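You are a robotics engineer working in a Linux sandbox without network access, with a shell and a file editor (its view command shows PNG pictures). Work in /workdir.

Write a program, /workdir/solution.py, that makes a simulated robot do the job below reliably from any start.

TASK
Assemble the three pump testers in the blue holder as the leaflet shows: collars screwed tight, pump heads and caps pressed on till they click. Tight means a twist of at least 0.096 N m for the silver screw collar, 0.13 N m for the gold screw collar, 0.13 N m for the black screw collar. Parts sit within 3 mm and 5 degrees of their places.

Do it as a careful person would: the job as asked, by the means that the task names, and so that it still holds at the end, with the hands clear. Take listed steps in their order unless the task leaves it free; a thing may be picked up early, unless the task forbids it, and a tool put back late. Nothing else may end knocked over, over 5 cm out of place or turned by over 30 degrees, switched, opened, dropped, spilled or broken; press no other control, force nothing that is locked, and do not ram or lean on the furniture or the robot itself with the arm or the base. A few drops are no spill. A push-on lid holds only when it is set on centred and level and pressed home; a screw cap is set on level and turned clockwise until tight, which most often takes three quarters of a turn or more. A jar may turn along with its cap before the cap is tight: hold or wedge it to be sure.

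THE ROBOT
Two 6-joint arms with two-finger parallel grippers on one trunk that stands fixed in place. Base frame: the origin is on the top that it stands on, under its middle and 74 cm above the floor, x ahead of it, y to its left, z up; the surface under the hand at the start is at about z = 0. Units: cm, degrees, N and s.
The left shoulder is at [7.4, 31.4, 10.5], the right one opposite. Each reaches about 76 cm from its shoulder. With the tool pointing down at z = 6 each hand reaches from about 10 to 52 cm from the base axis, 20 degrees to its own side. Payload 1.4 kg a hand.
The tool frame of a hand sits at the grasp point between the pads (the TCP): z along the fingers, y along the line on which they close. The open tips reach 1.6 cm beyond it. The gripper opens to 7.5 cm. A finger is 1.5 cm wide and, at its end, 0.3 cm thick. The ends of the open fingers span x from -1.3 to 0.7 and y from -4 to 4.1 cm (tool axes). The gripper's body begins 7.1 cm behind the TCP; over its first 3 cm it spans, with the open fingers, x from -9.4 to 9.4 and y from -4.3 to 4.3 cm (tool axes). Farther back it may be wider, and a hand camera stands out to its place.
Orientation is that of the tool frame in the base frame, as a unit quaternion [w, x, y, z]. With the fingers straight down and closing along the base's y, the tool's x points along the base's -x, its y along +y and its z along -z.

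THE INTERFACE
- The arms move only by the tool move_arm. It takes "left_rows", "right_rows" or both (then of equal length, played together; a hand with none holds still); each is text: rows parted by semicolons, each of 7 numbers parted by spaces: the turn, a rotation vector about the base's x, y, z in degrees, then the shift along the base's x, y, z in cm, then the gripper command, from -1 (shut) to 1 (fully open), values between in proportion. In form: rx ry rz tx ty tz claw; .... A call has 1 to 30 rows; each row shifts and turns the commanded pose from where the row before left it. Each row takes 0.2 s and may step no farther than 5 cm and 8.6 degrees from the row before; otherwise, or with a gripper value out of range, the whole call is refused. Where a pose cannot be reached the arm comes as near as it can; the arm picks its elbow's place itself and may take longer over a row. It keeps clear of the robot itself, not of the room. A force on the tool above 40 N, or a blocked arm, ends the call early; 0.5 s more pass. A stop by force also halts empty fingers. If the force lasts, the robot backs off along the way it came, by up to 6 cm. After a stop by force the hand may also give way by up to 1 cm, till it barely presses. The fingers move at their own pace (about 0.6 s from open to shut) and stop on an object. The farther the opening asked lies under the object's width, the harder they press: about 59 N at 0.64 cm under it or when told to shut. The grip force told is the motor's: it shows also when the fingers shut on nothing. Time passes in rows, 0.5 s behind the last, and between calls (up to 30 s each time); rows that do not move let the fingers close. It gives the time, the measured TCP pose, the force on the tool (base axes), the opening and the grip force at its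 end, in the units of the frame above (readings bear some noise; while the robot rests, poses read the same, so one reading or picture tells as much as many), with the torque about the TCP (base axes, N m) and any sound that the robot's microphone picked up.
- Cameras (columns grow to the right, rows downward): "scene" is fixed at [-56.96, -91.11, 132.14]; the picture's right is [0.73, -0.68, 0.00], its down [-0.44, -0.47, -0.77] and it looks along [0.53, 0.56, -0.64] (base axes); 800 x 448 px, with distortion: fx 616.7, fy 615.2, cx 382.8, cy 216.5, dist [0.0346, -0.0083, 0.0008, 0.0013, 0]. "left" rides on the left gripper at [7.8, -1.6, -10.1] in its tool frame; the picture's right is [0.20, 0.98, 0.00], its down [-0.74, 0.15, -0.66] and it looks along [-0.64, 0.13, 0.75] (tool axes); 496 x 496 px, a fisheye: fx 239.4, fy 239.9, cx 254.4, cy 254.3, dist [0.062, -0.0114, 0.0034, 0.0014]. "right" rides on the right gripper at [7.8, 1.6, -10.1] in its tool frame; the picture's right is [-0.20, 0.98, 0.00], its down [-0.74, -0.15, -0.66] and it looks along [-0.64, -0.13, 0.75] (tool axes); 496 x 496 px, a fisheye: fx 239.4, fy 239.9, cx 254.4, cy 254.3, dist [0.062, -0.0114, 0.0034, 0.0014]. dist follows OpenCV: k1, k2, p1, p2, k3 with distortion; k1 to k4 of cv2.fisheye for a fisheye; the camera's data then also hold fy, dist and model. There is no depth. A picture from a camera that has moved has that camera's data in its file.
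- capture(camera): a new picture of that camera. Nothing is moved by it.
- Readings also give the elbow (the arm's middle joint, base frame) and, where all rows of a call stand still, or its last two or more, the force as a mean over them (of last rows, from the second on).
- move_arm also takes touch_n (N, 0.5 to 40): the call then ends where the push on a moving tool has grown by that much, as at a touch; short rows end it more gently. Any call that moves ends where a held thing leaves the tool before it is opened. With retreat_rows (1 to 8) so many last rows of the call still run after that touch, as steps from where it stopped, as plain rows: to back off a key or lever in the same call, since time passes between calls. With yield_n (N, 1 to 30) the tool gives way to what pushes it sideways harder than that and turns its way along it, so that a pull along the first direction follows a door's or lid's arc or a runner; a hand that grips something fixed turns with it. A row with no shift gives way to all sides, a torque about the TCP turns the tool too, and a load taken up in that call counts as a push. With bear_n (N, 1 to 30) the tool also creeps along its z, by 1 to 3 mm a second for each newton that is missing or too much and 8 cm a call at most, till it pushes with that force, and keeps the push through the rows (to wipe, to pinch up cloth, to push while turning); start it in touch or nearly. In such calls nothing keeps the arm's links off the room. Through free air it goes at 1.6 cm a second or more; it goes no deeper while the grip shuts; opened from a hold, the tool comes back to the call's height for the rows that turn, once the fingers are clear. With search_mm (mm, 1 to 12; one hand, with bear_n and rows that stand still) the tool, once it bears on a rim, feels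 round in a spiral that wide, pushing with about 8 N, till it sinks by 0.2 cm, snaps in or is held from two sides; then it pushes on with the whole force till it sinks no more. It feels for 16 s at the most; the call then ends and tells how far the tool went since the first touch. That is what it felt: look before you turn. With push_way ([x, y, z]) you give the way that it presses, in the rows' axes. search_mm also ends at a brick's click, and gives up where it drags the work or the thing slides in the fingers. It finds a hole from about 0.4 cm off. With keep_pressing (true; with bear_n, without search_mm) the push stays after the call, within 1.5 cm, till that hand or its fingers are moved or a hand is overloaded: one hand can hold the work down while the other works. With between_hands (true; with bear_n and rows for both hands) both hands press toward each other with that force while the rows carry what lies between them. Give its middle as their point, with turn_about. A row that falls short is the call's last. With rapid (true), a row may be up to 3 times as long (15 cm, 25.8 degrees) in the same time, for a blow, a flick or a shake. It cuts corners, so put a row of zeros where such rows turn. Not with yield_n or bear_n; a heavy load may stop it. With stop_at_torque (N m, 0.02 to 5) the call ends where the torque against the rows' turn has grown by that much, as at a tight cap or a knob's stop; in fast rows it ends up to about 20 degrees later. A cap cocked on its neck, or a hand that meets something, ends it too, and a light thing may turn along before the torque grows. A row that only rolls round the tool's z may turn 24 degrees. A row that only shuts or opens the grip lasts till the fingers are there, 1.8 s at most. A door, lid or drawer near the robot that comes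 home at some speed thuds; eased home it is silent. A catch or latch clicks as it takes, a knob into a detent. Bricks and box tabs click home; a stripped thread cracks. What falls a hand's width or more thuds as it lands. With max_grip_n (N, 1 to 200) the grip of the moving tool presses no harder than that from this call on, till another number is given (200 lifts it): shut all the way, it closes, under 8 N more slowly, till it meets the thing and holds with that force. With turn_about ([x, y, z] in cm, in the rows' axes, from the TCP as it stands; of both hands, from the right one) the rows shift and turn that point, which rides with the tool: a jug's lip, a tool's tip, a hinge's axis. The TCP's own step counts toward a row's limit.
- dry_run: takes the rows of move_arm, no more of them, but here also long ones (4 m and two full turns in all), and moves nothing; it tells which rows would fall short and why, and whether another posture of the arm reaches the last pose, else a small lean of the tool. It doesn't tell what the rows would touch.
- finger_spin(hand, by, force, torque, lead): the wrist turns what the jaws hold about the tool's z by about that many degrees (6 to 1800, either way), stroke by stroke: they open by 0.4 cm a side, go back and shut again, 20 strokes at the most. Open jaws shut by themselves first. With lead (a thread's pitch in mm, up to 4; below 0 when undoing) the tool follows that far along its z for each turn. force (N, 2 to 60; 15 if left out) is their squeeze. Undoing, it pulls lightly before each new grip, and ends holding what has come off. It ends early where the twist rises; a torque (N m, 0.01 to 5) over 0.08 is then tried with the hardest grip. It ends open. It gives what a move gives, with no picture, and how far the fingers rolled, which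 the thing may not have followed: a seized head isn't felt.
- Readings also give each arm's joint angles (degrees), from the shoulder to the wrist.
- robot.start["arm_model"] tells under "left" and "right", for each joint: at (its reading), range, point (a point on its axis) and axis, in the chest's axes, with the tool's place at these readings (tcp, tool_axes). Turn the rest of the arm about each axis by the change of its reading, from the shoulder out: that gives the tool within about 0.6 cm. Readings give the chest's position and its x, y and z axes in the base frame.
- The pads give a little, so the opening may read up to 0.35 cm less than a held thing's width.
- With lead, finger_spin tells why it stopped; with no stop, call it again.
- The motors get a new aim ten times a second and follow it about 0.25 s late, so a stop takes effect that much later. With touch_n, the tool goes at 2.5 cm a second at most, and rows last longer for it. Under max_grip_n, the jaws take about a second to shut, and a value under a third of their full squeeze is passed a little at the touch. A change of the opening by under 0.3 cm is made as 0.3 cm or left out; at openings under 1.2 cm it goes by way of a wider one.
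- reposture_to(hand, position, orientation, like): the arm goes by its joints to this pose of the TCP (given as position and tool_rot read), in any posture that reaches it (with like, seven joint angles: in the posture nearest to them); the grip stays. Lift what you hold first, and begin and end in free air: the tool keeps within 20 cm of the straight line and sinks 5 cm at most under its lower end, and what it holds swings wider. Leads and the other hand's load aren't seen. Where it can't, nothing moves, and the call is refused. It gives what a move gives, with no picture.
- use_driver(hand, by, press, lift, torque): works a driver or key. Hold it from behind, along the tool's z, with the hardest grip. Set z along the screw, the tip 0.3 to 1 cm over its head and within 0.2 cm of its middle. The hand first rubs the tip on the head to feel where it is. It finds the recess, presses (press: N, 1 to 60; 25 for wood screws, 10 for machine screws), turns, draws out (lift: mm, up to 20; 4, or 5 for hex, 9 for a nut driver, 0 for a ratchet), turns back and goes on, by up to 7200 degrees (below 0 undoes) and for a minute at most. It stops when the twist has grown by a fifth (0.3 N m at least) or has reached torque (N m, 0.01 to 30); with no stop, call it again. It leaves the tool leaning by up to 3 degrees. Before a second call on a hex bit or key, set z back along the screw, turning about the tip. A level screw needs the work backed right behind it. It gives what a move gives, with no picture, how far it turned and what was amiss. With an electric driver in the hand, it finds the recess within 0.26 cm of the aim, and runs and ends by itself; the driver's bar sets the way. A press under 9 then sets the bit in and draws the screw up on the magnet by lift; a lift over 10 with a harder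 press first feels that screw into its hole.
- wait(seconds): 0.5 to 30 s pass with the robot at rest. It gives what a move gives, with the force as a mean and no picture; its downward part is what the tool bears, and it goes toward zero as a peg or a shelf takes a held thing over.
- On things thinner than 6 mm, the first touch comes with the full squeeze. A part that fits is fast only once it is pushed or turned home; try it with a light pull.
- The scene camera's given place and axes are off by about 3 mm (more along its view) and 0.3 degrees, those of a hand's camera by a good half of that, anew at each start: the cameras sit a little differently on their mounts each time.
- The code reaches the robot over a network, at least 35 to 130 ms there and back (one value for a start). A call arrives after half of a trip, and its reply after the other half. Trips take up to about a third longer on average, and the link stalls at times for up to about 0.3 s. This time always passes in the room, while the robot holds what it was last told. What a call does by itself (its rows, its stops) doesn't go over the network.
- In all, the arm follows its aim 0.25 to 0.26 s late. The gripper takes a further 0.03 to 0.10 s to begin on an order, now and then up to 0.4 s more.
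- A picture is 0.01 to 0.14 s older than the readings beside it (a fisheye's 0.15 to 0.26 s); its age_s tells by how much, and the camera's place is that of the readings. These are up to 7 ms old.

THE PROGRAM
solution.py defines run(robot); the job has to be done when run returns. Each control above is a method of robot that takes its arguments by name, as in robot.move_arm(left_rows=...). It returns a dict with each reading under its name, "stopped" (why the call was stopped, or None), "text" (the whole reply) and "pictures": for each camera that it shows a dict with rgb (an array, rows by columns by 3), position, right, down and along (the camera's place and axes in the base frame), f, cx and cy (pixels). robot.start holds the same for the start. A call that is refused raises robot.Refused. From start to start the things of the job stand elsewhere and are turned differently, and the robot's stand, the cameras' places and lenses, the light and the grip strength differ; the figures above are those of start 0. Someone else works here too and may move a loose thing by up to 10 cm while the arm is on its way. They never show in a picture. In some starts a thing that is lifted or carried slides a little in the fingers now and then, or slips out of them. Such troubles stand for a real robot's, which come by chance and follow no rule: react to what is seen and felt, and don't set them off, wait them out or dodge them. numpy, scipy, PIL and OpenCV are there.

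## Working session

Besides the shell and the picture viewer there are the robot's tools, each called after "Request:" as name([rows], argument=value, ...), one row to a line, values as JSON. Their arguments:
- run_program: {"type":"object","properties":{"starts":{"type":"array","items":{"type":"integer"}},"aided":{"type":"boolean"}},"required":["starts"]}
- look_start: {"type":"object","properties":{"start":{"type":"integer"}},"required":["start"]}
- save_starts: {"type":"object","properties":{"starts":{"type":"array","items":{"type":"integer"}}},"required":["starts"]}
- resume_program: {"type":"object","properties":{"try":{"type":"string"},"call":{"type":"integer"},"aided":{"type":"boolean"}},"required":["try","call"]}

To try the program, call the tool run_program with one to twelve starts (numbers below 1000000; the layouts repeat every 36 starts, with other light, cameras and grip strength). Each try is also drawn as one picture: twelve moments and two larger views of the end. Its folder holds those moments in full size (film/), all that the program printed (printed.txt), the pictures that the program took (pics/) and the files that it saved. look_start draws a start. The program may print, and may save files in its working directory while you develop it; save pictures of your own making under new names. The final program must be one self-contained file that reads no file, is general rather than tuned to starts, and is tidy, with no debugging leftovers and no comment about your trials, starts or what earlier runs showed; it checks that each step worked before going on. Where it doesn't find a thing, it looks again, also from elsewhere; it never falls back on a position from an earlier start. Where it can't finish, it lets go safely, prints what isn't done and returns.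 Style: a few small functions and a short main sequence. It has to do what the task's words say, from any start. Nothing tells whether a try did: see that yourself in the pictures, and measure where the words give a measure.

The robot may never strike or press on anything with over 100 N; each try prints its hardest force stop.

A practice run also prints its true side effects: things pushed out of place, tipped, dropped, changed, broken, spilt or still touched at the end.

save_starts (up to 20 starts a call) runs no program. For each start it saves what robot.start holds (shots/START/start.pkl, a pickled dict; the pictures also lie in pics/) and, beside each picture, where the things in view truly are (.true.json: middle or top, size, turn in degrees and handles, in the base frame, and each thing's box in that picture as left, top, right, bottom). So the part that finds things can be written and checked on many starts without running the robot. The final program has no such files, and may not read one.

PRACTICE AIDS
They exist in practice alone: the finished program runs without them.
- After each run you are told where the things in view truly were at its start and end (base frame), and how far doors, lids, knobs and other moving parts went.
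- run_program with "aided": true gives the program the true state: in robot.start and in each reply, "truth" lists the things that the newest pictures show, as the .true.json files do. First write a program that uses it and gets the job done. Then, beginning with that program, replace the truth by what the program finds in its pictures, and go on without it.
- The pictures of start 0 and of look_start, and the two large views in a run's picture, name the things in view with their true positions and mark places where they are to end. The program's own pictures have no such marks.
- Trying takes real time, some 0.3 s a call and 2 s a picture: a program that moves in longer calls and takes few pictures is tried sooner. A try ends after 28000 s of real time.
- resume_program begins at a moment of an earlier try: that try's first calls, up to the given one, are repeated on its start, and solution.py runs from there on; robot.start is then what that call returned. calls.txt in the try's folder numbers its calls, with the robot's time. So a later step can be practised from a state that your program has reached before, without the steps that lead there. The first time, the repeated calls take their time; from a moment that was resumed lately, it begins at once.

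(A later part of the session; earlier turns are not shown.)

```bash
cd /workdir && cat src/g_skills.py; cat tr.py
```

```text
# ---------------------------------------------------------------- taking a part

SQUEEZE = {"bottle": 35, "pump": 45, "collar": 55, "head": 55, "cap": 15}


def locate(cell, part, view):
    """Corrects a part's place from a close picture; tells whether the picture shows it."""
    hiding = cell.furniture() + cell.part_solids([part])
    reach = 1.5 if part.on_table else 0.7
    ranges, steps = [reach * MOTIONS[0], reach * MOTIONS[1]], [25, 25]
    if part.kind == "bottle" or abs(part.R[2, 2]) < 0.5:
        ranges, steps = ranges + [20 * DEG * MOTIONS[5]], steps + [9]
    seen, score = fit(part, view, ranges, steps, hiding)
    if score + 0.45 * paint_fit(seen, view) < 0.36:
        return False
    part.go(seen)
    orient(cell, part, [view])
    return True


def hover(cell, part, move, height):
    """Takes the open fingers over a part; gives the tool's pose for the grasp."""
    p, R = tool_pose(part, move.grasp, move.spin, move.pitch)
    cell.tried.append((str(part), move.arm, p, R))
    move.arm.opening = move.grasp[1] + PLAY
    cell.go(move.arm, p + height * UP, R)
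    return p, R


def approach(cell, part, move):
    """Brings the open fingers round a part; gives the picture from just above, and whether it showed the part."""
    arm, height = move.arm, min(part.rise, 5)
    planned = hover(cell, part, move, height)
    view = arm.look()
    if not (seen := locate(cell, part, view)) and part.on_table:
        raise part.lost("is not where it was")
    p, R = tool_pose(part, move.grasp, move.spin, move.pitch)
    if norm(p - planned[0]) > 1.2 or norm(log(R @ planned[1].T)) > 15 * DEG:
        raise Trouble(f"the {part} lies otherwise than thought")
    arm.settle(p + height * UP, R, 0.3, 2)
    arm.settle(p, R, 0.12, 5)
    if norm(arm.miss(p, R)[:3]) > 0.5:
        raise Trouble(f"the fingers are held up on their way to the {part}")
    return view, seen


def measure_hold(cell, arm, part, before):
    """Sees how a part sits in the fingers; the picture from before the grasp helps to tell the depth."""
    view = arm.look()
    p, R = arm.pose()
    level, across = unit(np.cross(UP, R[:, 1])), R[:, 1]
    centred = part.moved(sideways(across * ((p - part.middle) @ across)))
    seen = fit(centred, view, [sideways(0.45 * level), sideways(0.12 * across)], (13, 3), cell.furniture())[0]
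    along = (seen.p - centred.p) @ level
    slopes = [ray @ level / ray[2] for ray in p + R @ GRIP - [before.t, view.t]]
    best, up = np.linalg.lstsq([[1, -slopes[0]], [1, -slopes[1]], [0, 0.75]], [0, along, 0], rcond=None)[0]
    part.go(seen.moved(sideways((best - along) * level + up * UP)))
    arm.hold(part)


def pick(cell, part, move):
    """Grips a part and lifts it clear."""
    arm, rise = move.arm, part.rise
    view, seen = approach(cell, part, move)
    across = tool_pose(part, move.grasp, move.spin, move.pitch)[1][:, 1]
    arm.grip(0, SQUEEZE[part.kind])
    if not -0.5 < arm.width - move.grasp[1] < (0.45 if part.engaged else 0.2):
        raise Trouble(f"the fingers do not hold the {part}") if seen else part.lost("is gone", fell=True)
    if not part.engaged:
        part.go(part.moved(np.r_[0, 0, 0, np.cross(across, arm.pose()[1][:, 1])]))
        measure_hold(cell, arm, part, view)
        arm.lift(rise)


def has_slid(cell, arm):
    """Sees whether the part has slid or swung in the fingers, and notes it if so. They hide too much of a head."""
    if (part := arm.part).kind == "head":
        return False
    view, (p, R), hiding = arm.look(), arm.pose(), cell.part_solids([part])
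    swing = np.r_[np.cross(R[:, 1], part.middle - p - R @ GRIP), R[:, 1]]
    slide = 2.5 if part.kind == "bottle" else 1.2
    near = fit(part, view, [sideways(0.08 * R[:, 1]), 0.15 * MOTIONS[2], 1.5 * DEG * swing], (3, 5, 3), hiding)[1]
    seen, score = fit(part, view, [slide * MOTIONS[2], 24 * DEG * swing], (41, 25), hiding)
    if score < max(1.15 * near + 0.03, 0.28):
        return False
    part.go(seen)
    arm.hold(part)
    return True


# ---------------------------------------------------------------- seating a part

REST = {"bottle": 0, "pump": 0, "collar": 0.6, "head": 0.1, "cap": 0.1}  # above its seat, before it is fastened
HOPS = sorted(grid(range(-5, 6), range(-2, 3)) @ [(1, 0), (0.5, 0.87)], key=lambda hop: norm(hop * vec(1, 1.4)))[:23]
FIRM_SQUEEZE = 36
SCREWING_SQUEEZE = 21  # the fingers slip before the thread can come to harm


def as_seen(cell, view, part):
    """A part that is fixed to the holder, moved to where a picture shows the holder to be."""
    nudge, edges = fit_holder(cell, view, np.repeat([0.3 * DEG, 0.2], 3))
    Rc, t = nudged(view, nudge * (len(edges) > 25))
    return Part(part.kind, part.tester, view.t + view.R @ Rc.T @ (part.p - t), part.R)


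def stack_lean(cell, view, goal, seen):
    """How the parts below a goal lean in their pocket: the shift for each cm above the holder."""
    leans = grid(*[np.linspace(-4, 4, 33) * DEG] * 2, [0])
    turns, pivot = np.cross(UP, leans), seen.p + (HOLDER_TOP - goal.p[2]) * UP
    scores = -0.02 * (norm(leans) / (2 * DEG)) ** 2
    for part in cell.parts:
        if part.tester is goal.tester and part.done:
            shifted = part.placed(seen.p - goal.p, np.eye(3))
            motions = np.c_[np.cross(turns, shifted.middle - pivot), turns]
            scores += edge_fit(shifted, view, motions, cell.furniture() + cell.part_solids([part]))
    return leans[scores.argmax()]


def carry(cell, arm, goal):
    """Takes the held part over a goal; gives the goal, spun to suit the hold."""
    for _ in range(3):
        score, spun = placing(cell, arm, goal)
        if score <= 0:
            raise Trouble(f"no room to put the {goal} down as it is held")
        cell.go(arm, *arm.bringing(spun, goal.rise))
        if not has_slid(cell, arm):
            return spun
    raise Trouble(f"the {goal} does not stay still in the fingers")


def height_over(arm, goal):
    return (arm.part.p - goal.p)[2]


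def lower(arm, goal, floor):
    """Lowers the held part over a goal till it rests on something or gets to a floor; gives its height."""
    height, before = height_over(arm, goal), np.inf
    while floor < height < before - 0.25:
        arm.line(*arm.bringing(goal, max(height - 0.6, floor - 0.3)), 0.25, 0, FADE[4:])
        height, before = height_over(arm, goal), height
    return height


def hand_axes(arm, goal):
    """The level directions, over a goal, toward the hand's camera and along the line on which the fingers close."""
    closing = arm.bringing(goal)[1][:, 1]
    return np.array([np.cross(UP, closing), closing])


def beside(arm, goal, along, across):
    return goal.moved(sideways(vec(along, across) @ hand_axes(arm, goal)))


def room_over(cell, arm, goal, height):
    p, R = arm.bringing(goal, height)
    return hold_room(cell, arm, goal, p[None], R[None], arm.width, 0.5)[0]


def touch_down(cell, arm, goal):
    """Sets the held part on the ledge beside the opening; gives by how much it lands higher than thought."""
    (aside, height), errors = goal.ledge(), []
    way = max((1, -1), key=lambda way: room_over(cell, arm, beside(arm, goal, 0, way * aside), height))
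    for more in (0, 0.35, -0.35):
        spot = beside(arm, goal, 0, way * (aside + more))
        arm.settle(*arm.bringing(spot, height + 0.9), 0.15, 2)
        errors.append(lower(arm, spot, height - 1) - height)
        arm.line(*arm.bringing(spot, height + max(errors[-1], 0) + 0.6), fade=[0])
        if errors[-1] > -0.5:
            break
    return max(errors) * (max(errors) > -1)


def gauge(cell, arm, goal):
    """The goal as it is seen from close by and felt. An error in height shows one along the line of sight."""
    height, axes = goal.ledge()[1], hand_axes(arm, goal)
    arm.settle(*arm.bringing(goal, height + 0.9), 0.3, 2)
    view = arm.look()
    seen = as_seen(cell, view, goal)
    lean = axes @ stack_lean(cell, view, goal, seen) * (goal.p[2] + height - HOLDER_TOP)
    seen = beside(arm, seen, *lean * vec(0.45, 1.15))
    error, ray = touch_down(cell, arm, seen), view.t - arm.part.p
    along = 0.75 * np.clip(ray @ axes[0] / max(ray[2], 1), -1.2, 1.2) * np.clip(error, -0.6, 0.6)
    seen = beside(arm, seen.moved(sideways(error * UP)), along - (0.25 if goal.kind == "cap" else 0.07), 0)
    arm.line(*arm.bringing(seen, height + 0.6), fade=[0])
    return seen


def peck(arm, goal, gate, drop):
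    """Lowers the held part gently from just above an edge; gives how far it gets past."""
    arm.settle(*arm.bringing(goal, gate + 0.25 + drop / 3), 0.1, 2)
    return gate - lower(arm, goal, gate - 0.7 * drop)


def feel_in(cell, arm, goal, gate, drop, play):
    """Gets the held part past an edge, trying ever farther to the side; gives the goal as it was felt, or None."""
    for k, hop in enumerate(hop for hop in HOPS if play * norm(hop) < 1.1):
        aim = beside(arm, goal, *play * hop)
        depth = peck(arm, aim, gate, drop)
        if goal.kind != "collar" and (depth > drop / 2 or k % 4 == 1) and has_slid(cell, arm) or depth < -drop / 2:
            break
        if depth > drop / 2:
            return aim
        arm.line(*arm.bringing(aim, gate + 0.25 + drop / 3), fade=[0])
    return None


def goes_in(cell, arm, goal):
    """Lowers the held part into its seat; tells whether it has come to rest there."""
    rest, seen = REST[goal.kind], gauge(cell, arm, goal) if goal.kind != "pump" else None
    for gate in goal.gates():
        if goal.kind == "pump":
            arm.settle(*arm.bringing(goal, gate[0] + 0.9), 0.3, 2)
            seen = as_seen(cell, arm.look(), goal)
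        if not (felt := feel_in(cell, arm, seen, *gate)):
            return False
    if lower(arm, felt, rest - 0.8) > rest + 0.45:
        arm.line(*arm.bringing(felt, rest), 0.5, 8)
    return -0.6 < height_over(arm, felt) - rest < 0.9


def insert(cell, arm, goal):
    """Takes the held part to a seat and puts it in, starting afresh from above if it does not go."""
    for _ in range(3):
        spun = carry(cell, arm, goal)
        cell.tried.append((str(goal), arm, *arm.bringing(spun)))
        arm.grip(0, max(SQUEEZE[goal.kind], FIRM_SQUEEZE))
        if goes_in(cell, arm, spun):
            return
        arm.lift(goal.rise - height_over(arm, goal))
    if goal.kind == "head" and arm.part.fell:  # its two ends look alike, so it may have landed the other way up
        arm.part.go(arm.part.moved(np.r_[0, 0, 0, np.pi * arm.part.R[:, 0]]))
        arm.hold(arm.part)
    raise Trouble(f"the {goal} does not go in")


def press(arm, part):
    """Pushes the gripped part down harder and harder, as far as the posture allows, till it clicks."""
    arm.grip(0, max(SQUEEZE[part.kind], FIRM_SQUEEZE))
    (p, R), most = arm.pose(), arm.strength(arm.joints()[None], arm.hand())[0]
    for force in PRESSES:
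        if arm.clicked or force > most or norm(arm.force) > 36 or arm.push(vec(*p[:2], arm.pose()[0][2]), R, force):
            break
    if not arm.clicked:
        raise Trouble(f"the {part} does not click")


def stroke(arm, axis, p, R, start, end, twist):
    """Turns the gripped collar clockwise; gives the angle reached, and whether the collar withstands the twist."""
    angle, width, firm, wary = start, arm.width, 0, 0
    while angle > end + DEG and firm < 3 and arm.width > width - 0.3:
        ahead = max(angle - (4 if wary else 20) * DEG, end)
        arm.orbit(axis, p, R, angle, ahead, 2.5)
        angle, lag = ahead, (arm.aim - arm.motors - arm.bias)[5] * STIFFNESS[5]
        wary = 6 if min(lag, arm.moment[2]) > 0.17 else max(wary - 1, 0)
        firm += min(lag, arm.moment[2]) > twist
    return angle, firm >= 2


def screw(cell, arm, collar):
    """Turns the gripped collar, stroke by stroke, till it is tight; a stop that comes early is tried again."""
    (p, R), axis, width = arm.pose(), collar.p, collar.tester.collar
    angles = np.arange(-240, 241, 5) * DEG
    T = turn(2, angles)
    blocked = angles[hold_room(cell, arm, collar, axis + T @ (p - axis), T @ R, width, 0.6) < 0.4]
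    last, first = blocked[blocked < 0].max() + 5 * DEG, blocked[blocked > 0].min() - 5 * DEG
    start, stops, limit = 0.0, 0, collar.turned + 1300 * DEG
    while collar.turned < limit and first - last > 30 * DEG:
        arm.grip(0, SCREWING_SQUEEZE + np.clip(collar.turned - 14.5, 0, 6))
        if not -0.5 < arm.width - width < 0.45:
            raise Trouble(f"the fingers do not hold the {collar}")
        end, tight = stroke(arm, axis, p, R, start, last, 0.1 + 1.4 * collar.tester.twist)
        sunk = 0.3 / (2 * np.pi) * np.diff(np.minimum(collar.turned + vec(0, start - end), 4 * np.pi))[0]
        collar.turned, p, stops = collar.turned + start - end, p - sunk * UP, tight * (stops + 1)
        if stops > (0 if collar.turned > 650 * DEG else 2):
            return
        arm.push(*arm.pose(), 0)
        arm.grip(width + PLAY)
        arm.orbit(axis, p, R, end, start := first)
        arm.settle(axis + turn(2, first) @ (p - axis), turn(2, first) @ R, 0.12, 3)
    raise Trouble(f"the {collar} does not get tight")


def release(arm, height):
    """Eases off, opens the fingers (wider if the arm may drift) and draws them up."""
    p, R = arm.pose()
    arm.push(p, R, 0)
    arm.grip(min(max(arm.width, 1) + PLAY * (2.5 if arm.adrift else 1), FULL_OPENING))
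    if arm.adrift:
        arm.regain()
        arm.line(p, R)
    arm.lift(height)


def shows(cell, part, arm=None, tries=4):
    """Whether a part shows at its place in the holder or the rack, if need be from other sides."""
    for k in range(tries):
        if k or arm is None:
            move = direct_move(cell, part)
            hover(cell, part, move, min(part.rise, 4))
            arm = move.arm
        view = arm.look()
        ranges, hiding = [0.6 * MOTIONS[2], sideways(0.2 * view.R[:, 0])], cell.furniture() + cell.part_solids([part])
        seen, score = fit(as_seen(cell, view, part), view, ranges, (13, 5), hiding)
        if score > 0.26 and score + 0.45 * paint_fit(seen, view) > 0.37:
            return True
    return False


def seat(cell, arm, part):
    """Brings the gripped part to its seat and fastens it there."""
    goal, arm.clicked = part.seated(cell), False
    if not part.engaged:
        insert(cell, arm, goal)
    arm.part, part.engaged = None, True
    if part.kind == "collar":
        screw(cell, arm, part)
    elif part.kind in PRESSED:
        press(arm, part)
    part.go(goal)
    part.done = True
    release(arm, min(part.rise, 4))
    if part.kind not in PRESSED and not shows(cell, part, arm):
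        raise part.lost("does not show at its seat", fell=True)


def set_down(cell, arm, spot):
    """Stands or lays the held part on the table, or hangs a pump back in its rack."""
    part = arm.part
    if spot.on_table:
        spot = carry(cell, arm, spot)
        arm.settle(*arm.bringing(spot, 0.6), 0.15, 3)
        lower(arm, spot, -1.5)
        spot = part.resting(part.middle, spot.R)
    else:
        insert(cell, arm, spot)
    release(arm, 4)
    part.go(spot)
"""dev tracing of core"""
import sys,time,pickle,copy,traceback,io
import numpy as np, core, dv, aid
from core import *
np.set_printoptions(linewidth=200,suppress=True,precision=2)
G=dict(cell=None,robot=None,shots=[],out=None)
def P(*a):
    r=G['robot']
    if G['out'] is None: G['out']=open('trace.txt','w')
    print(f'[{r.n} {r.clock:.0f}]',*a,file=G['out'],flush=True)
def B(*a):
    P(*a); print(f'[{G["robot"].n} {G["robot"].clock:.0f}]',*a,flush=True)
def caller(k=2): return sys._getframe(k).f_code.co_name
def off():
    T=G['robot'].truth; c=G['cell']
    if 'off' not in G and 'short dip tube pump' in T and c.leaflet is not None: G['off']=aid.true_holder(T)-c.holder*vec(1,1,0)
    return G.get('off',np.zeros(3))
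def terr(part,R=None):
    x=G['robot'].truth.get(aid.name(part))
    if not x or part.p is None: return ''
    d=np.array(x['centre'])-off()-part.middle
    s=f'T-B {d}'
    if R is not None: s+=f' (along {d@unit(np.cross(UP,R[:,1])):.2f} across {d@R[:,1]:.2f})'
    return s+f' tilt {x["tilt"]}/{np.degrees(np.arccos(np.clip(part.R[2,2],-1,1))):.0f}'+(' OLD' if x['n']<G['robot'].n-1 else '')
def wrap(owner,name,after=None,before=None):
    if 'db' in sys.modules: return
    f=getattr(owner,name)
    def g(*a,**k):
        c=caller()
        if before: before(c,*a,**k)
        r=f(*a,**k)
        if after: after(c,r,*a,**k)
        return r
    setattr(owner,name,g)
def light(cell):
    c=copy.copy(cell); c.views=[]; b=io.BytesIO(); dv.P(b).dump(c); return b.getvalue()
def a_look(c,v,arm):
    v.n=G['robot'].n
    G['shots'].append(dict(n=v.n,caller=c,cell=light(G['cell']),arm=arm.name,view={k:x for k,x in v.__dict__.items() if k not in('rgb','arm')},truth=copy.deepcopy(G['robot'].truth),off=off(),part=G.get('part')))
    P('look',c,arm.name)
wrap(Arm,'look',a_look)
FIT=core.fit
def a_fit(c,r,part,view,ranges,steps,hiding=()):
    if c in('orient',) or not hasattr(view,'n'): return
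    R=view.arm.pose()[1]; d=r[0].middle-part.middle
    P(f'  fit {c} {part} score {r[1]:.2f} paint {paint_fit(r[0],view):.2f} moved {d} rot {log(r[0].R@part.R.T)/DEG}',terr(r[0],R))
wrap(core,'fit',a_fit)
wrap(core,'orient',lambda c,r,cell,part,views:part.kind in('bottle','cap') and P(f'  orient {part} {part.sureness:.1f}'))
wrap(Arm,'settle',lambda c,r,arm,p,R,*a:P(f'   settle {c} {p} miss {arm.miss(p,R)[:3]} rot {arm.miss(p,R)[3:]/DEG} lines {G.pop("lines",0)} bias {arm.bias/DEG}'))
def a_line(c,r,arm,p,R,pace=0,force=0,*a,**k):
    if c=='settle': G['lines']=G.get('lines',0)+1
    elif c!='lower': P(f'   line {c} {p} f {force} miss {arm.miss(p,R)[:3]} rot {arm.miss(p,R)[3:]/DEG} F {arm.force} w {arm.width}',arm.reply.get('heard',''))
wrap(Arm,'line',a_line)
wrap(Arm,'push',lambda c,r,arm,p,R,force:P(f'   push {c} f {force} at {arm.pose()[0]} miss {arm.miss(p,R)[:3]} rot {arm.miss(p,R)[3:]/DEG} F {arm.force} w {arm.width}',arm.reply.get('heard','')))
wrap(Arm,'travel',lambda c,r,arm,p,R,s:P(f'   travel {arm.name} {p} miss {arm.miss(p,R)[:3]} q {arm.motors/DEG}'))
wrap(Arm,'grip',lambda c,r,arm,*a:P(f'   grip {c} {a} w {arm.width} f {arm.reply[arm.name+"_finger_force"]}'))
def a_orbit(c,r,arm,axis,p,R,a,b,force=0,**o):
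    T=turn(2,b); m=arm.miss(axis+T@(p-axis),T@R)
    P(f'    orbit {b/DEG:.0f} lag {(arm.aim-arm.motors-arm.bias)[5]*10:.2f} Mz {arm.moment[2]:.2f} miss {m[:3]} rot {m[3:]/DEG} F {arm.force} w {arm.width}')
wrap(Arm,'orbit',a_orbit)
def a_seen(c,r,cell,view,part):
    e=core.fit_holder(cell,view,np.repeat([0.3*DEG,0.2],3))[1]
    R=view.arm.pose()[1]; L=np.array([unit(np.cross(UP,R[:,1])),R[:,1],UP]); extra=''
    if 0:
        b=[x for x in cell.parts if x.kind=='bottle' and x.tester is part.tester][0]; b=b.placed(r.p-part.p,np.eye(3))
        f,sc=FIT(b,view,[sideways(0.4*L[0]),sideways(0.4*L[1])],(9,9),cell.furniture()+[s for x in cell.parts if x.tester is part.tester and x.kind==part.kind for s in x.solids()])
        extra=f'bottlefit {L@(f.p-b.p)} {sc:.2f}'
    G['as_seen']=r
    P(f'  as_seen {c} shift {L@(r.p-part.p)} edges {len(e)}',extra)
wrap(core,'as_seen',a_seen)
def b_pick(c,cell,part,m):
    G['part']=cell.parts.index(part); G['hops']=0; G['t']=G['robot'].clock
    n=G['robot'].n; dv.save(dict(cell=light(cell),n=n,truth=G['robot'].truth,off=off()),f'ck_{n}.pkl'); save()
    P(f'PICK {part} {m.arm.name} at {part.middle} grasp {part.grasps().index(m.grasp)} pitch {m.pitch/DEG:.0f} spin {m.spin/DEG:.0f} score {m.score:.2f}','RELAY '+str(m.goal.middle) if m.goal.on_table else '',terr(part))
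wrap(core,'pick',before=b_pick)
def rel(arm):
    part=arm.part; x=G['robot'].truth.get(aid.name(part))
    if not x: return ''
    R=arm.pose()[1]; L=np.array([unit(np.cross(UP,R[:,1])),R[:,1],UP])
    return f'TRUE {L@(np.array(x["centre"])-off()-part.seated(G["cell"]).middle)} tilt {x["tilt"]}'+(' OLD' if x['n']<G['robot'].n-1 else '')
def off_of(arm,goal):
    R=arm.pose()[1]; d=arm.part.p-goal.p
    return np.array([unit(np.cross(UP,R[:,1])),R[:,1],UP])@d
def a_peck(c,r,arm,goal,gate,drop):
    d=off_of(arm,goal); ok=d[2]<gate-drop/2; G['hops']+=not ok
    P(f'  PECK {goal} gate {gate:.2f} -> {d[2]-gate:.2f} {ok} at {off_of(arm,G["seen"])[:2]}',rel(arm))
wrap(core,'peck',a_peck)
wrap(core,'feel_in',before=lambda c,cell,arm,goal,*a:G.update(seen=goal))
def a_gauge(c,r,cell,arm,goal):
    G['e']=(r.p-G['as_seen'].p)[2]; P(f'  GAUGE {goal} e {G["e"]:.2f}',rel(arm))
wrap(core,'gauge',a_gauge)
wrap(core,'stack_lean',lambda c,r,cell,view,goal,seen:P('  lean',hand_axes(view.arm,goal)@r/DEG))
wrap(Arm,'regain',before=lambda c,arm:arm.adrift and P('   REGAIN',c,(arm.aim-arm.motors-arm.bias)/DEG))
wrap(core,'press',before=lambda c,arm,part:P('  PRESS strength',arm.strength(arm.joints()[None],arm.hand())))
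def a_insert(c,r,cell,arm,goal):
    G['sum']=G.get('sum',[])+['!']*(not r)
    P(f'  INSERTED {goal} {r} {arm.name} e {G.pop("e",0):.2f} at {off_of(arm,G["as_seen"])} hops {G["hops"]}',rel(arm))
wrap(core,'goes_in',a_insert)
wrap(core,'lower',lambda c,r,arm,goal,floor:P(f'   lower {c} -> {r:.2f} at {off_of(arm,goal)} F {arm.force}',rel(arm)))
wrap(core,'measure_hold',lambda c,r,cell,arm,part,b:P(f'  HOLD {part} held {arm.held.p}',terr(part,arm.pose()[1])))
wrap(core,'has_slid',lambda c,r,*a:r and P('  SLID'))
def a_seat(c,r,cell,arm,part):
    P(f'DONE {part} hops {G["hops"]} time {G["robot"].clock-G["t"]:.0f}',terr(part))
    G.setdefault('sum',[]).append(f'{part.tester.bottle[0]}{part.kind[:2]}{G["hops"]}')
wrap(core,'seat',a_seat)
wrap(core,'search',before=lambda c,cell,part:P('SEARCH',part),after=lambda c,r,cell,part:P('FOUND',part,part.middle,terr(part)))
def a_explore(c,r,cell):
    P('holder',cell.holder,'off',off(),'leaflet',cell.leaflet,len(cell.views))
    for p in cell.parts: P('  ',p,None if p.p is None else p.middle,terr(p),'%.1f'%p.sureness)
wrap(core,'explore',a_explore)
wrap(Cell,'__init__',lambda c,r,cell,robot:G.update(cell=cell))
class Abort(Exception): pass
def cprint(*a):
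    B(*a); G['troubles']=G.get('troubles',0)+a[0].startswith('Trying')
    if G['troubles']>G.get('most',6) or G['robot'].clock>2600: raise Abort
if 'db' not in sys.modules: core.print=cprint
def save(): pickle.dump(G['shots'],open('shots.pkl','wb'))
def guard(f):
    def run(robot):
        robot=G['robot']=dv.Spy(robot); robot.say=P; t=time.process_time()
        try: f(robot)
        except Abort: B('DEV ABORT')
        except Exception: traceback.print_exc(file=sys.stdout)
        finally: dv.dump(robot); save(); B(*G.get('sum',[]),'cpu %.0f'%(time.process_time()-t))
    return run
def unlight(b,robot=None):
    class U(pickle.Unpickler):
        def persistent_load(s,i): return robot
    return U(io.BytesIO(b)).load()
def resume(path,robot):
    d=dv.load(path); robot.n=d['n']; robot.truth=d['truth']; G['off']=d['off']; G['cell']=unlight(d['cell'],robot); return G['cell']
```

```bash
cd /workdir && cat n6.py; cat m1.py; cat q2.py q3.py q4.py; cat ed.py; ls runs | tail -30
```

```text
import re,sys,numpy as np
np.set_printoptions(precision=2,suppress=True,linewidth=200)
D={}
for run in sys.argv[1:]:
    e=0
    for l in open(f'runs/{run}/trace.txt'):
        if 'PICK' in l: e=0; g=None
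        m=re.search(r'lower gauge -> \S+ .*TRUE \[(.*?)\]',l)
        if m: g=float(m[1].split()[2])
        m=re.search(r'GAUGE \w+ (\w+) e (\S+)',l)
        if m: e=float(m[2])
        m=re.search(r'PECK \w+ (\w+) gate (\S+) -> (\S+) (\w+) at \[(.*?)\] TRUE \[(.*?)\]',l)
        if m and m[4]=='True': last=(m[1],e,*(np.array(m[5].split(),float)-np.array(m[6].split(),float)[:2]),*np.array(m[5].split(),float),g or 0)
        m=re.search(r'INSERTED.*hops (\d+)',l)
        if m: D.setdefault(last[0],[]).append(last[1:]+(int(m[1]),))
for k,v in D.items():
    v=np.array(v); print(k,len(v),'e %.2f+-%.2f'%(v[:,0].mean(),v[:,0].std()),'across %.2f+-%.2f'%(v[:,2].mean(),v[:,2].std()),'true ledge %.2f+-%.2f'%(v[:,5].mean(),v[:,5].std()),'hops',v[:,6].astype(int))
    if v[:,0].std()>0:
        c=np.polyfit(v[:,0],v[:,1],1); print('   along = %.2f e + %.2f  resid %.2f (raw %.2f+-%.2f)'%(*c,(v[:,1]-np.polyval(c,v[:,0])).std(),v[:,1].mean(),v[:,1].std()))
    else: print('   along %.2f+-%.2f'%(v[:,1].mean(),v[:,1].std()))
import sys,time
from core import *
import core,aid,dv,os
from fake import Fake
from truth import truth
np.set_printoptions(precision=1,suppress=True,linewidth=200)
for i in map(int,sys.argv[1:]):
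    r=Fake(i); cell=Cell(r); T=truth(i); T.update(dv.load(f'cells/{i}.pkl')[1] if os.path.exists(f'cells/{i}.pkl') else {}); h=aid.true_holder(T); cell.holder=vec(h[0],h[1],0); aid.fill(cell,T); cell.unknown_height=0
    if any(p.p is None for p in cell.parts): print(i,'missing',[str(p) for p in cell.parts if p.p is None]); cell.parts=[p for p in cell.parts if p.p is not None]
    out=[] if cell.leaflet is not None else ['no leaflet']; t=time.time()
    for n in range(30):
        left=[p for p in cell.parts if not p.done]
        if not left: break
        try:
            early=hemmed_in(cell) if not any(p.done for p in cell.parts) else None
            part,m=early or choose(cell,[p for p in left if p.kind==left[0].kind])
        except Trouble as e: out.append(f'FAIL {e} {left[0].middle}'); left[0].done=True; continue
        if m.goal.on_table or m.score<0.5: out.append(f'{part}{" E" if early else ""} {m.arm.name} {m.score:.2f} at {part.middle}'+(f' -> {m.goal.middle}' if m.goal.on_table else ''))
        part.go(m.goal); part.done=not m.goal.on_table
    print(i,f'{time.time()-t:.0f}s',*out,sep='\n    ',flush=True)
import sys,db,dv,tr,aid
from core import *
np.set_printoptions(precision=2,suppress=True,linewidth=200)
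d=dv.load(sys.argv[1]); cell=tr.unlight(d['cell']); part=[p for p in cell.parts if str(p)==sys.argv[2]][0]; cell.tried=[]
print(part.middle,d['off'],[a.shoulder for a in cell.arms],[a.calibration[:6]/DEG for a in cell.arms])
spin,pitch=grid(SPINS,PITCHES).T
for arm in cell.arms:
    g=part.grasps()[0]; p,R=tool_pose(part,g,spin,pitch); ok=R[:,2,2]<0.05
    hand=hand_balls(arm.side,g[1]+PLAY); rows=[]
    out=[]
    for z in (0,2,4):
        q=inverse(arm.shoulder,p+z*UP,R); sl=arm.slack(q); q=np.nan_to_num(q)
        out.append(np.c_[sl/DEG,clearance(arm.shoulder,q,hand,cell.solids(arm,[part])),allowed_room(arm.side,arm.to_motors(q),hand)])
    out=np.min(out,0); sc=np.minimum(np.minimum(out[:,0]/5,out[:,1]),out[:,2]); sc[~ok]=-9
    print(arm.name)
    for i in np.argsort(-sc)[:12]: print('  spin %.0f pitch %.0f'%(spin[i]/DEG,pitch[i]/DEG),'slack/clear/allowed',out[i],inverse(arm.shoulder,p[i],R[i])/DEG)
import sys,db,dv,tr,aid,glob
from core import *
np.set_printoptions(precision=2,suppress=True,linewidth=200)
def why(arm,cell,part,q,hand):
    c,r=arm_balls(arm.shoulder,q[None],hand); c=c[0]; L=sum(map(len,LIMBS.values()))
    out=[((c[:,2]-r)*np.where(r<0.5,5,1.4)).min()]; col=post(*arm.shoulder[:2],5,14).distance(c[L:])-r[L:]
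    S=cell.solids(arm,[part]); d=np.array([s.distance(c)-r for s in S]); i,j=np.unravel_index(d.argmin(),d.shape)
    m=arm.to_motors(q); p,R=forward(np.zeros(3),m); cc=p+hand[:,:3]@R.T; P,RR=links(np.zeros(3),m)
    k=[(s.distance(x)-hand[:,3]) for s,x in zip(KEEP_OUT,(cc,cc@RR[0],(cc-P[1])@RR[1]))]
    return f'table {out[0]:.2f} column {col.min():.2f}@{hand[col.argmin()]} solid {d.min():.2f} {S[i].centre}@{j-L} keep '+' '.join(f'{x.min():.2f}@{x.argmin()}' for x in k)
for f,name in (('runs/032_start44/ck_803.pkl','serum head'),('runs/032_start62/ck_739.pkl','serum head'),('runs/032_start67/ck_579.pkl','cleanser head'),('runs/032_start42/ck_95.pkl','cleanser head')):
    d=dv.load(f); cell=tr.unlight(d['cell']); part=[p for p in cell.parts if str(p)==name][0]; cell.tried=[]
    print(f,part.middle,d['off'])
    for label,rolls,h,play in (('base',[0],1.1,1.2),('high',[0],1.45,1.2),('roll',[-20,-10,10,20],1.45,1.2),('roll2',[-30,30],1.5,1.2)):
      spin,pitch,roll=grid(SPINS,PITCHES[np.abs(PITCHES)<1.3],np.array(rolls)*DEG).T
      for arm in cell.arms:
        g=part.grasps()[0]; R=turn(2,spin)@turn(0,roll)@turn(1,-pitch)@DOWN; p=part.p+h*UP-R@GRIP
        hand=hand_balls(arm.side,g[1]+play); out=[]
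        for z in (0,2,4):
            q=inverse(arm.shoulder,p+z*UP,R); sl=arm.slack(q); q=np.nan_to_num(q)
            out.append(np.c_[sl/DEG,clearance(arm.shoulder,q,hand,cell.solids(arm,[part])),allowed_room(arm.side,arm.to_motors(q),hand)])
        out=np.min(out,0); sc=np.minimum(np.minimum(out[:,0]/3,out[:,1]+0.4),out[:,2])
        i=np.argmax(sc)
        if sc[i]>-0.7: print('  ',label,arm.name,'spin %.0f pitch %.0f roll %.0f'%(spin[i]/DEG,pitch[i]/DEG,roll[i]/DEG),out[i],why(arm,cell,part,inverse(arm.shoulder,p[i],R[i]),hand))
import db,sys
from db import *
from core import *
np.set_printoptions(precision=2,suppress=True,linewidth=200)
S=db.load('032_start41'); cell=S[-1]['cell']; part=cell.parts[6]
spot=vec(37.0,-21.8,0)-S[-1]['off']; g=part.resting(spot,np.eye(3)); known=cell.furniture()+cell.part_solids([part])
ims=[]; views=[]
for k,s in enumerate(S):
    v=db.pix(s); views.append(v)
    q=sight(v.arm,v.R[None],v.t[None],(spot+1.3*UP)[None])[0,0]; b=behind(known,v.t,(spot+1.3*UP)[None])[0]
    if q>0 and not b: print(k,s['caller'],v.arm.name,v.t,'%.2f'%q); ims.append(overlay(v,[g],half=30,sc=4,label=str(k)))
mont(ims[:18],'v/b.png',6)
for lo,hi in((0,28),(28,len(S))):
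    vs=views[lo:hi]; near=best_views(vs,spot+1.3*UP,known)
    print(lo,hi,len(near),near and recognise(part,spot,near,[np.eye(3)])[1]); 
    print(' odd',np.sort(norm(odd_spots(cell,vs,known)-spot))[:2],' painted',norm(painted_spots(cell,part,vs,known)-spot))
def sub(path,old,new,count=1):
    s=open(path).read()
    assert s.count(old)>=1,(path,old)
    assert count!=1 or s.count(old)==1,(path,old,s.count(old))
    open(path,'w').write(s.replace(old,new))
A,B,C,D,E,F,G,H=[f'src/{n}.py' for n in 'a_base b_arm c_cell d_parts e_sight f_plan g_skills h_main'.split()]
022_start19
022_start8
023_start19
023_start8
024_start19
025_start19
026_start8
027_start42
027_start44
027_start62
027_start67
028_start67
029_start67
030_start37
030_start62
031_start42
031_start46
031_start52
031_start62
031_start67
031_start72
032_start41
032_start42
032_start44
032_start46
032_start47
032_start49
032_start55
032_start62
032_start67
```

```bash
cd /workdir && cp -r src src_old8 && python n6.py 032_start41 032_start42 032_start44 032_start46 032_start47 032_start49 032_start55 032_start62 032_start67; for s in 41 42 44 46 47 49 55 62 67; do echo == $s; grep -E "GAUGE.*collar|PECK.*collar|INSERTED.*collar" runs/032_start$s/trace.txt | cut -c1-150 | awk '{ if ($0 ~ /PECK/ && $0 ~ /False/) n++; else print }' ; done | head -150
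```

```text
bottle 25 e -0.05+-0.24 across 0.00+-0.09 true ledge 0.00+-0.00 hops [0 0 0 0 2 4 0 0 0 1 2 0 0 2 0 0 0 0 0 0 0 0 0 0 0]
   along = 0.19 e + -0.08  resid 0.09 (raw -0.09+-0.10)
pump 24 e 0.00+-0.00 across 0.03+-0.07 true ledge 0.00+-0.00 hops [0 0 0 0 0 0 0 0 0 0 0 0 0 0 0 0 0 0 0 0 0 0 0 0]
   along 0.03+-0.12
collar 24 e -0.11+-0.23 across 0.08+-0.13 true ledge 0.00+-0.00 hops [ 0  0  2  0  5  2  5  2  2  2  2 21  5  9  2  3  0  0  5  0  0  5  2  0]
   along = -0.10 e + 0.06  resid 0.17 (raw 0.08+-0.17)
head 22 e -0.15+-0.18 across -0.01+-0.09 true ledge 0.00+-0.00 hops [0 0 1 2 3 0 0 1 0 0 3 0 0 0 0 4 0 2 0 0 0 0]
   along = 0.10 e + 0.02  resid 0.13 (raw 0.00+-0.13)
cap 15 e -0.05+-0.25 across -0.01+-0.08 true ledge 0.00+-0.00 hops [0 4 9 8 0 0 1 9 0 1 2 0 0 0 5]
   along = -0.53 e + -0.00  resid 0.22 (raw 0.02+-0.26)
== 41
== 42
[390 694]   GAUGE serum collar e 0.24 TRUE [-0.26 -0.16  4.4 ] tilt 0
[394 703]   PECK serum collar gate 2.70 -> -0.91 True at [-0.05  0.06] TRUE [-0.24  0.13  1.8 ] tilt 0
[398 711]   PECK serum collar gate 1.40 -> -0.73 True at [ 0.07 -0.13] TRUE [-0.09 -0.04  0.6 ] tilt 0
[399 713]   INSERTED serum collar True left e 0.24 at [0.12 0.06 0.87] hops 0 TRUE [-0.09 -0.04  0.6 ] tilt 0
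[484 844]   GAUGE foundation collar e -0.24 TRUE [0.11 0.12 4.5 ] tilt 0
[489 855]   PECK foundation collar gate 2.70 -> -1.02 True at [-0.03  0.01] TRUE [-0.01 -0.1   1.7 ] tilt 1
[493 863]   PECK foundation collar gate 1.40 -> -0.72 True at [0.06 0.03] TRUE [-0.01 -0.1   0.7 ] tilt 1
[494 865]   INSERTED foundation collar True left e -0.24 at [-0.24  0.04  0.36] hops 0 TRUE [ 0.1  -0.01  0.6 ] tilt 1
[581 996]   GAUGE cleanser collar e 0.25 TRUE [-0.21  0.13  4.4 ] tilt 0
[585 1005]   PECK cleanser collar gate 2.70 -> -1.05 True at [ 0.02 -0.02] TRUE [-0.11 -0.1   1.6 ] tilt 0
[596 1027]   PECK cleanser collar gate 1.40 -> -0.57 True at [ 0.2  -0.03] TRUE [-0.01 -0.    0.8 ] tilt 0
[597 1029]   INSERTED cleanser collar True left e 0.25 at [ 0.26 -0.06  0.9 ] hops 2 TRUE [ 0.09 -0.    0.6 ] tilt 1
== 44
[397 665]   GAUGE serum collar e 0.08 TRUE [ 0.63 -0.16  4.5 ] tilt 2
[402 676]   PECK serum collar gate 2.70 -> -0.96 True at [0.06 0.05] TRUE [0.4  0.06 2.3 ] tilt 1
[407 686]   PECK serum collar gate 1.40 -> -0.63 True at [-0.16  0.02] TRUE [ 0.21 -0.07  1.3 ] tilt 1
[408 688]   INSERTED serum collar True right e 0.08 at [-0.06 -0.19  0.81] hops 0 TRUE [ 0.21 -0.07  1.3 ] tilt 1
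[505 841]   GAUGE foundation collar e 0.12 TRUE [-0.06 -0.07  4.5 ] tilt 1
[509 849]   PECK foundation collar gate 2.70 -> -0.80 True at [ 0.03 -0.05] TRUE [-0.12 -0.16  1.9 ] tilt 0
[533 895]   PECK foundation collar gate 1.40 -> -0.65 True at [0.1  0.19] TRUE [-0.08  0.06  0.7 ] tilt 0
[534 897]   INSERTED foundation collar True right e 0.12 at [ 0.09 -0.04  0.69] hops 5 TRUE [ 0.  -0.   0.6] tilt 0
[621 1035]   GAUGE cleanser collar e -0.24 TRUE [-0.27 -0.05  4.7 ] tilt 1
[625 1043]   PECK cleanser collar gate 2.70 -> -0.99 True at [0.02 0.  ] TRUE [-0.14 -0.05  1.7 ] tilt 0
[637 1066]   PECK cleanser collar gate 1.40 -> -0.74 True at [ 0.2  -0.03] TRUE [ 0.08 -0.03  0.6 ] tilt 0
[638 1068]   INSERTED cleanser collar True right e -0.24 at [-0.1  -0.05  0.39] hops 2 TRUE [ 0.05 -0.12  0.6 ] tilt 1
== 46
[371 652]   GAUGE serum collar e -0.40 TRUE [ 0.08 -0.02  4.4 ] tilt 0
[375 661]   PECK serum collar gate 2.70 -> -0.90 True at [-0.06 -0.13] TRUE [ 0.01 -0.43  1.8 ] tilt 1
[399 708]   PECK serum collar gate 1.40 -> -0.66 True at [0.05 0.32] TRUE [0.01 0.01 0.7 ] tilt 0
[400 710]   INSERTED serum collar True left e -0.40 at [-0.3   0.06  0.27] hops 5 TRUE [0.08 0.08 0.6 ] tilt 0
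[498 868]   GAUGE cleanser collar e -0.34 TRUE [-0.07  0.18  4.3 ] tilt 1
[503 879]   PECK cleanser collar gate 2.70 -> -1.11 True at [0.02 0.08] TRUE [-0.23  0.04  1.5 ] tilt 1
[515 903]   PECK cleanser collar gate 1.40 -> -0.74 True at [ 0.25 -0.01] TRUE [0.08 0.02 0.6 ] tilt 1
[516 905]   INSERTED cleanser collar True right e -0.34 at [-0.17 -0.13  0.31] hops 2 TRUE [0.08 0.02 0.6 ] tilt 1
[611 1069]   GAUGE foundation collar e -0.08 TRUE [0.1 0.2 4.4] tilt 1
[615 1078]   PECK foundation collar gate 2.70 -> -0.96 True at [-0.02 -0.01] TRUE [-0.16 -0.12  1.7 ] tilt 0
[627 1103]   PECK foundation collar gate 1.40 -> -0.74 True at [0.23 0.1 ] TRUE [0.08 0.06 0.6 ] tilt 1
[628 1105]   INSERTED foundation collar True right e -0.08 at [-0.01 -0.06  0.57] hops 2 TRUE [ 0.06 -0.08  0.6 ] tilt 1
== 47
[411 692]   GAUGE foundation collar e -0.27 TRUE [-0.21 -0.21  4.6 ] tilt 1
[415 700]   PECK foundation collar gate 2.70 -> -0.96 True at [0.02 0.03] TRUE [-0.05  0.09  1.7 ] tilt 0
[427 724]   PECK foundation collar gate 1.40 -> -0.74 True at [ 0.16 -0.07] TRUE [ 0.  -0.   0.6] tilt 0
[428 726]   INSERTED foundation collar True right e -0.27 at [-0.14 -0.14  0.37] hops 2 TRUE [ 0.14 -0.04  0.6 ] tilt 0
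[527 882]   GAUGE cleanser collar e 0.02 TRUE [-0.18 -0.11  4.5 ] tilt 1
[531 890]   PECK cleanser collar gate 2.70 -> -1.03 True at [-0.06 -0.05] TRUE [-0.26 -0.38  1.6 ] tilt 1
[544 915]   PECK cleanser collar gate 1.40 -> -0.76 True at [0.19 0.28] TRUE [-0.01  0.    0.6 ] tilt 0
[545 917]   INSERTED cleanser collar True right e 0.02 at [ 0.13 -0.08  0.69] hops 2 TRUE [ 0.13 -0.04  0.6 ] tilt 1
[640 1062]   GAUGE serum collar e -0.33 TRUE [-0.2  -0.29  4.3 ] tilt 2
[644 1070]   PECK serum collar gate 2.70 -> -1.02 True at [0.   0.02] TRUE [-0.3   0.11  1.7 ] tilt 2
[745 1263]   PECK serum collar gate 1.40 -> -0.71 True at [0.5  0.01] TRUE [0.2 0.1 0.7] tilt 2
[746 1264]   INSERTED serum collar True right e -0.33 at [ 0.24 -0.11  0.33] hops 21 TRUE [0.2 0.1 0.7] tilt 2
== 49
[411 730]   GAUGE serum collar e 0.01 TRUE [-0.18 -0.1   4.4 ] tilt 0
[415 738]   PECK serum collar gate 2.70 -> -1.15 True at [0.02 0.07] TRUE [-0.04 -0.07  1.5 ] tilt 0
[440 787]   PECK serum collar gate 1.40 -> -0.61 True at [0.09 0.21] TRUE [0.01 0.01 0.7 ] tilt 0
[441 789]   INSERTED serum collar True left e 0.01 at [ 0.11 -0.05  0.67] hops 5 TRUE [0.01 0.01 0.6 ] tilt 0
[537 941]   GAUGE cleanser collar e 0.16 TRUE [-0.24  0.2   4.5 ] tilt 0
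[541 949]   PECK cleanser collar gate 2.70 -> -0.88 True at [-0.2  -0.15] TRUE [-0.4  -0.16  1.8 ] tilt 0
[585 1035]   PECK cleanser collar gate 1.40 -> -0.73 True at [0.23 0.06] TRUE [-0.03  0.09  0.6 ] tilt 1
[586 1037]   INSERTED cleanser collar True left e 0.16 at [0.18 0.04 0.81] hops 9 TRUE [0.07 0.1  0.6 ] tilt 1
[673 1185]   GAUGE foundation collar e -0.21 TRUE [-0.28  0.02  4.4 ] tilt 0
[677 1194]   PECK foundation collar gate 2.70 -> -1.09 True at [-0.03 -0.15] TRUE [-0.14 -0.29  1.5 ] tilt 1
[689 1217]   PECK foundation collar gate 1.40 -> -0.73 True at [0.13 0.17] TRUE [0.  0.  0.6] tilt 0
[690 1219]   INSERTED foundation collar True left e -0.21 at [-0.01  0.09  0.45] hops 2 TRUE [0.07 0.07 0.6 ] tilt 1
== 55
[372 630]   GAUGE serum collar e -0.31 TRUE [ 0.24 -0.18  4.4 ] tilt 0
[377 642]   PECK serum collar gate 2.70 -> -1.05 True at [ 0.1  -0.01] TRUE [ 0.1  -0.28  1.6 ] tilt 1
[393 673]   PECK serum collar gate 1.40 -> -0.64 True at [-0.14  0.27] TRUE [-0.1   0.03  0.7 ] tilt 0
[394 675]   INSERTED serum collar True left e -0.31 at [-0.34  0.08  0.35] hops 3 TRUE [-0.1   0.02  0.6 ] tilt 1
[481 817]   GAUGE cleanser collar e -0.32 TRUE [-0.11 -0.32  4.8 ] tilt 1
[486 828]   PECK cleanser collar gate 2.70 -> -0.95 True at [ 0.13 -0.  ] TRUE [ 0.13 -0.08  1.7 ] tilt 1
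[491 838]   PECK cleanser collar gate 1.40 -> -0.76 True at [ 0.04 -0.04] TRUE [ 0.03 -0.11  0.6 ] tilt 1
[492 840]   INSERTED cleanser collar True left e -0.32 at [-0.22  0.11  0.31] hops 0 TRUE [ 0.03 -0.11  0.6 ] tilt 1
[587 1004]   GAUGE foundation collar e -0.28 TRUE [-0.04 -0.21  4.4 ] tilt 0
[591 1013]   PECK foundation collar gate 2.70 -> -0.98 True at [-0.12  0.17] TRUE [-0.1  -0.02  1.7 ] tilt 0
[595 1021]   PECK foundation collar gate 1.40 -> -0.78 True at [-0.    0.07] TRUE [ 0.03 -0.1   0.6 ] tilt 0
[596 1023]   INSERTED foundation collar True left e -0.28 at [-0.64 -0.04  0.32] hops 0 TRUE [ 0.03 -0.09  0.6 ] tilt 1
== 62
[409 711]   GAUGE foundation collar e -0.33 TRUE [-0.14  0.04  4.4 ] tilt 0
[414 722]   PECK foundation collar gate 2.70 -> -0.98 True at [-0.02  0.09] TRUE [-0.08 -0.06  1.7 ] tilt 1
[439 771]   PECK foundation collar gate 1.40 -> -0.72 True at [0.11 0.27] TRUE [0.08 0.06 0.6 ] tilt 1
[440 773]   INSERTED foundation collar True left e -0.33 at [-0.28  0.1   0.33] hops 5 TRUE [0.02 0.13 0.6 ] tilt 1
[529 922]   GAUGE cleanser collar e -0.38 TRUE [ 0.09 -0.23  4.9 ] tilt 1
[534 933]   PECK cleanser collar gate 2.70 -> -1.03 True at [0.04 0.12] TRUE [0.09 0.05 1.7 ] tilt 1
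[537 940]   PECK cleanser collar gate 1.40 -> -0.81 True at [ 0.02 -0.04] TRUE [ 0.09 -0.09  0.6 ] tilt 0
[538 942]   INSERTED cleanser collar True left e -0.38 at [-0.47  0.21  0.18] hops 0 TRUE [ 0.09 -0.09  0.6 ] tilt 0
[627 1082]   GAUGE serum collar e -0.18 TRUE [0.05 0.14 4.5 ] tilt 0
[631 1091]   PECK serum collar gate 2.70 -> -0.92 True at [0.02 0.01] TRUE [-0.09  0.21  1.7 ] tilt 0
[634 1098]   PECK serum collar gate 1.40 -> -0.75 True at [ 0.18 -0.12] TRUE [0.08 0.06 0.6 ] tilt 1
[635 1100]   INSERTED serum collar True left e -0.18 at [-0.21  0.09  0.41] hops 0 TRUE [0.08 0.06 0.6 ] tilt 0
== 67
[379 631]   GAUGE serum collar e -0.04 TRUE [-0.06 -0.04  4.5 ] tilt 1
[383 639]   PECK serum collar gate 2.70 -> -0.88 True at [-0.02 -0.06] TRUE [-0.1  -0.31  1.8 ] tilt 1
[409 688]   PECK serum collar gate 1.40 -> -0.74 True at [0.08 0.25] TRUE [ 0.  -0.   0.6] tilt 1
[410 690]   INSERTED serum collar True left e -0.04 at [0.06 0.   0.61] hops 5 TRUE [0.06 0.07 0.6 ] tilt 1
[496 824]   GAUGE cleanser collar e 0.05 TRUE [-0.32  0.03  4.6 ] tilt 1
[500 832]   PECK cleanser collar gate 2.70 -> -0.83 True at [0.03 0.06] TRUE [-0.17 -0.15  1.9 ] tilt 0
[514 859]   PECK cleanser collar gate 1.40 -> -0.78 True at [0.3  0.12] TRUE [-0.  -0.   0.6] tilt 0
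[515 861]   INSERTED cleanser collar True left e 0.05 at [ 0.19 -0.11  0.67] hops 2 TRUE [0.1  0.02 0.6 ] tilt 1
[604 1002]   GAUGE foundation collar e 0.42 TRUE [ 0.41 -0.04  4.9 ] tilt 0
[610 1015]   PECK foundation collar gate 2.70 -> -1.18 True at [0.12 0.  ] TRUE [ 0.5 -0.1  2.2] tilt 1
[615 1025]   PECK foundation collar gate 1.40 -> -0.42 True at [-0.11  0.01] TRUE [ 0.32 -0.02  1.6 ] tilt 2
[616 1026]   INSERTED foundation collar True right e 0.42 at [ 0.09 -0.33  1.29] hops 0 TRUE [ 0.18 -0.08  1.5 ] tilt 2
```

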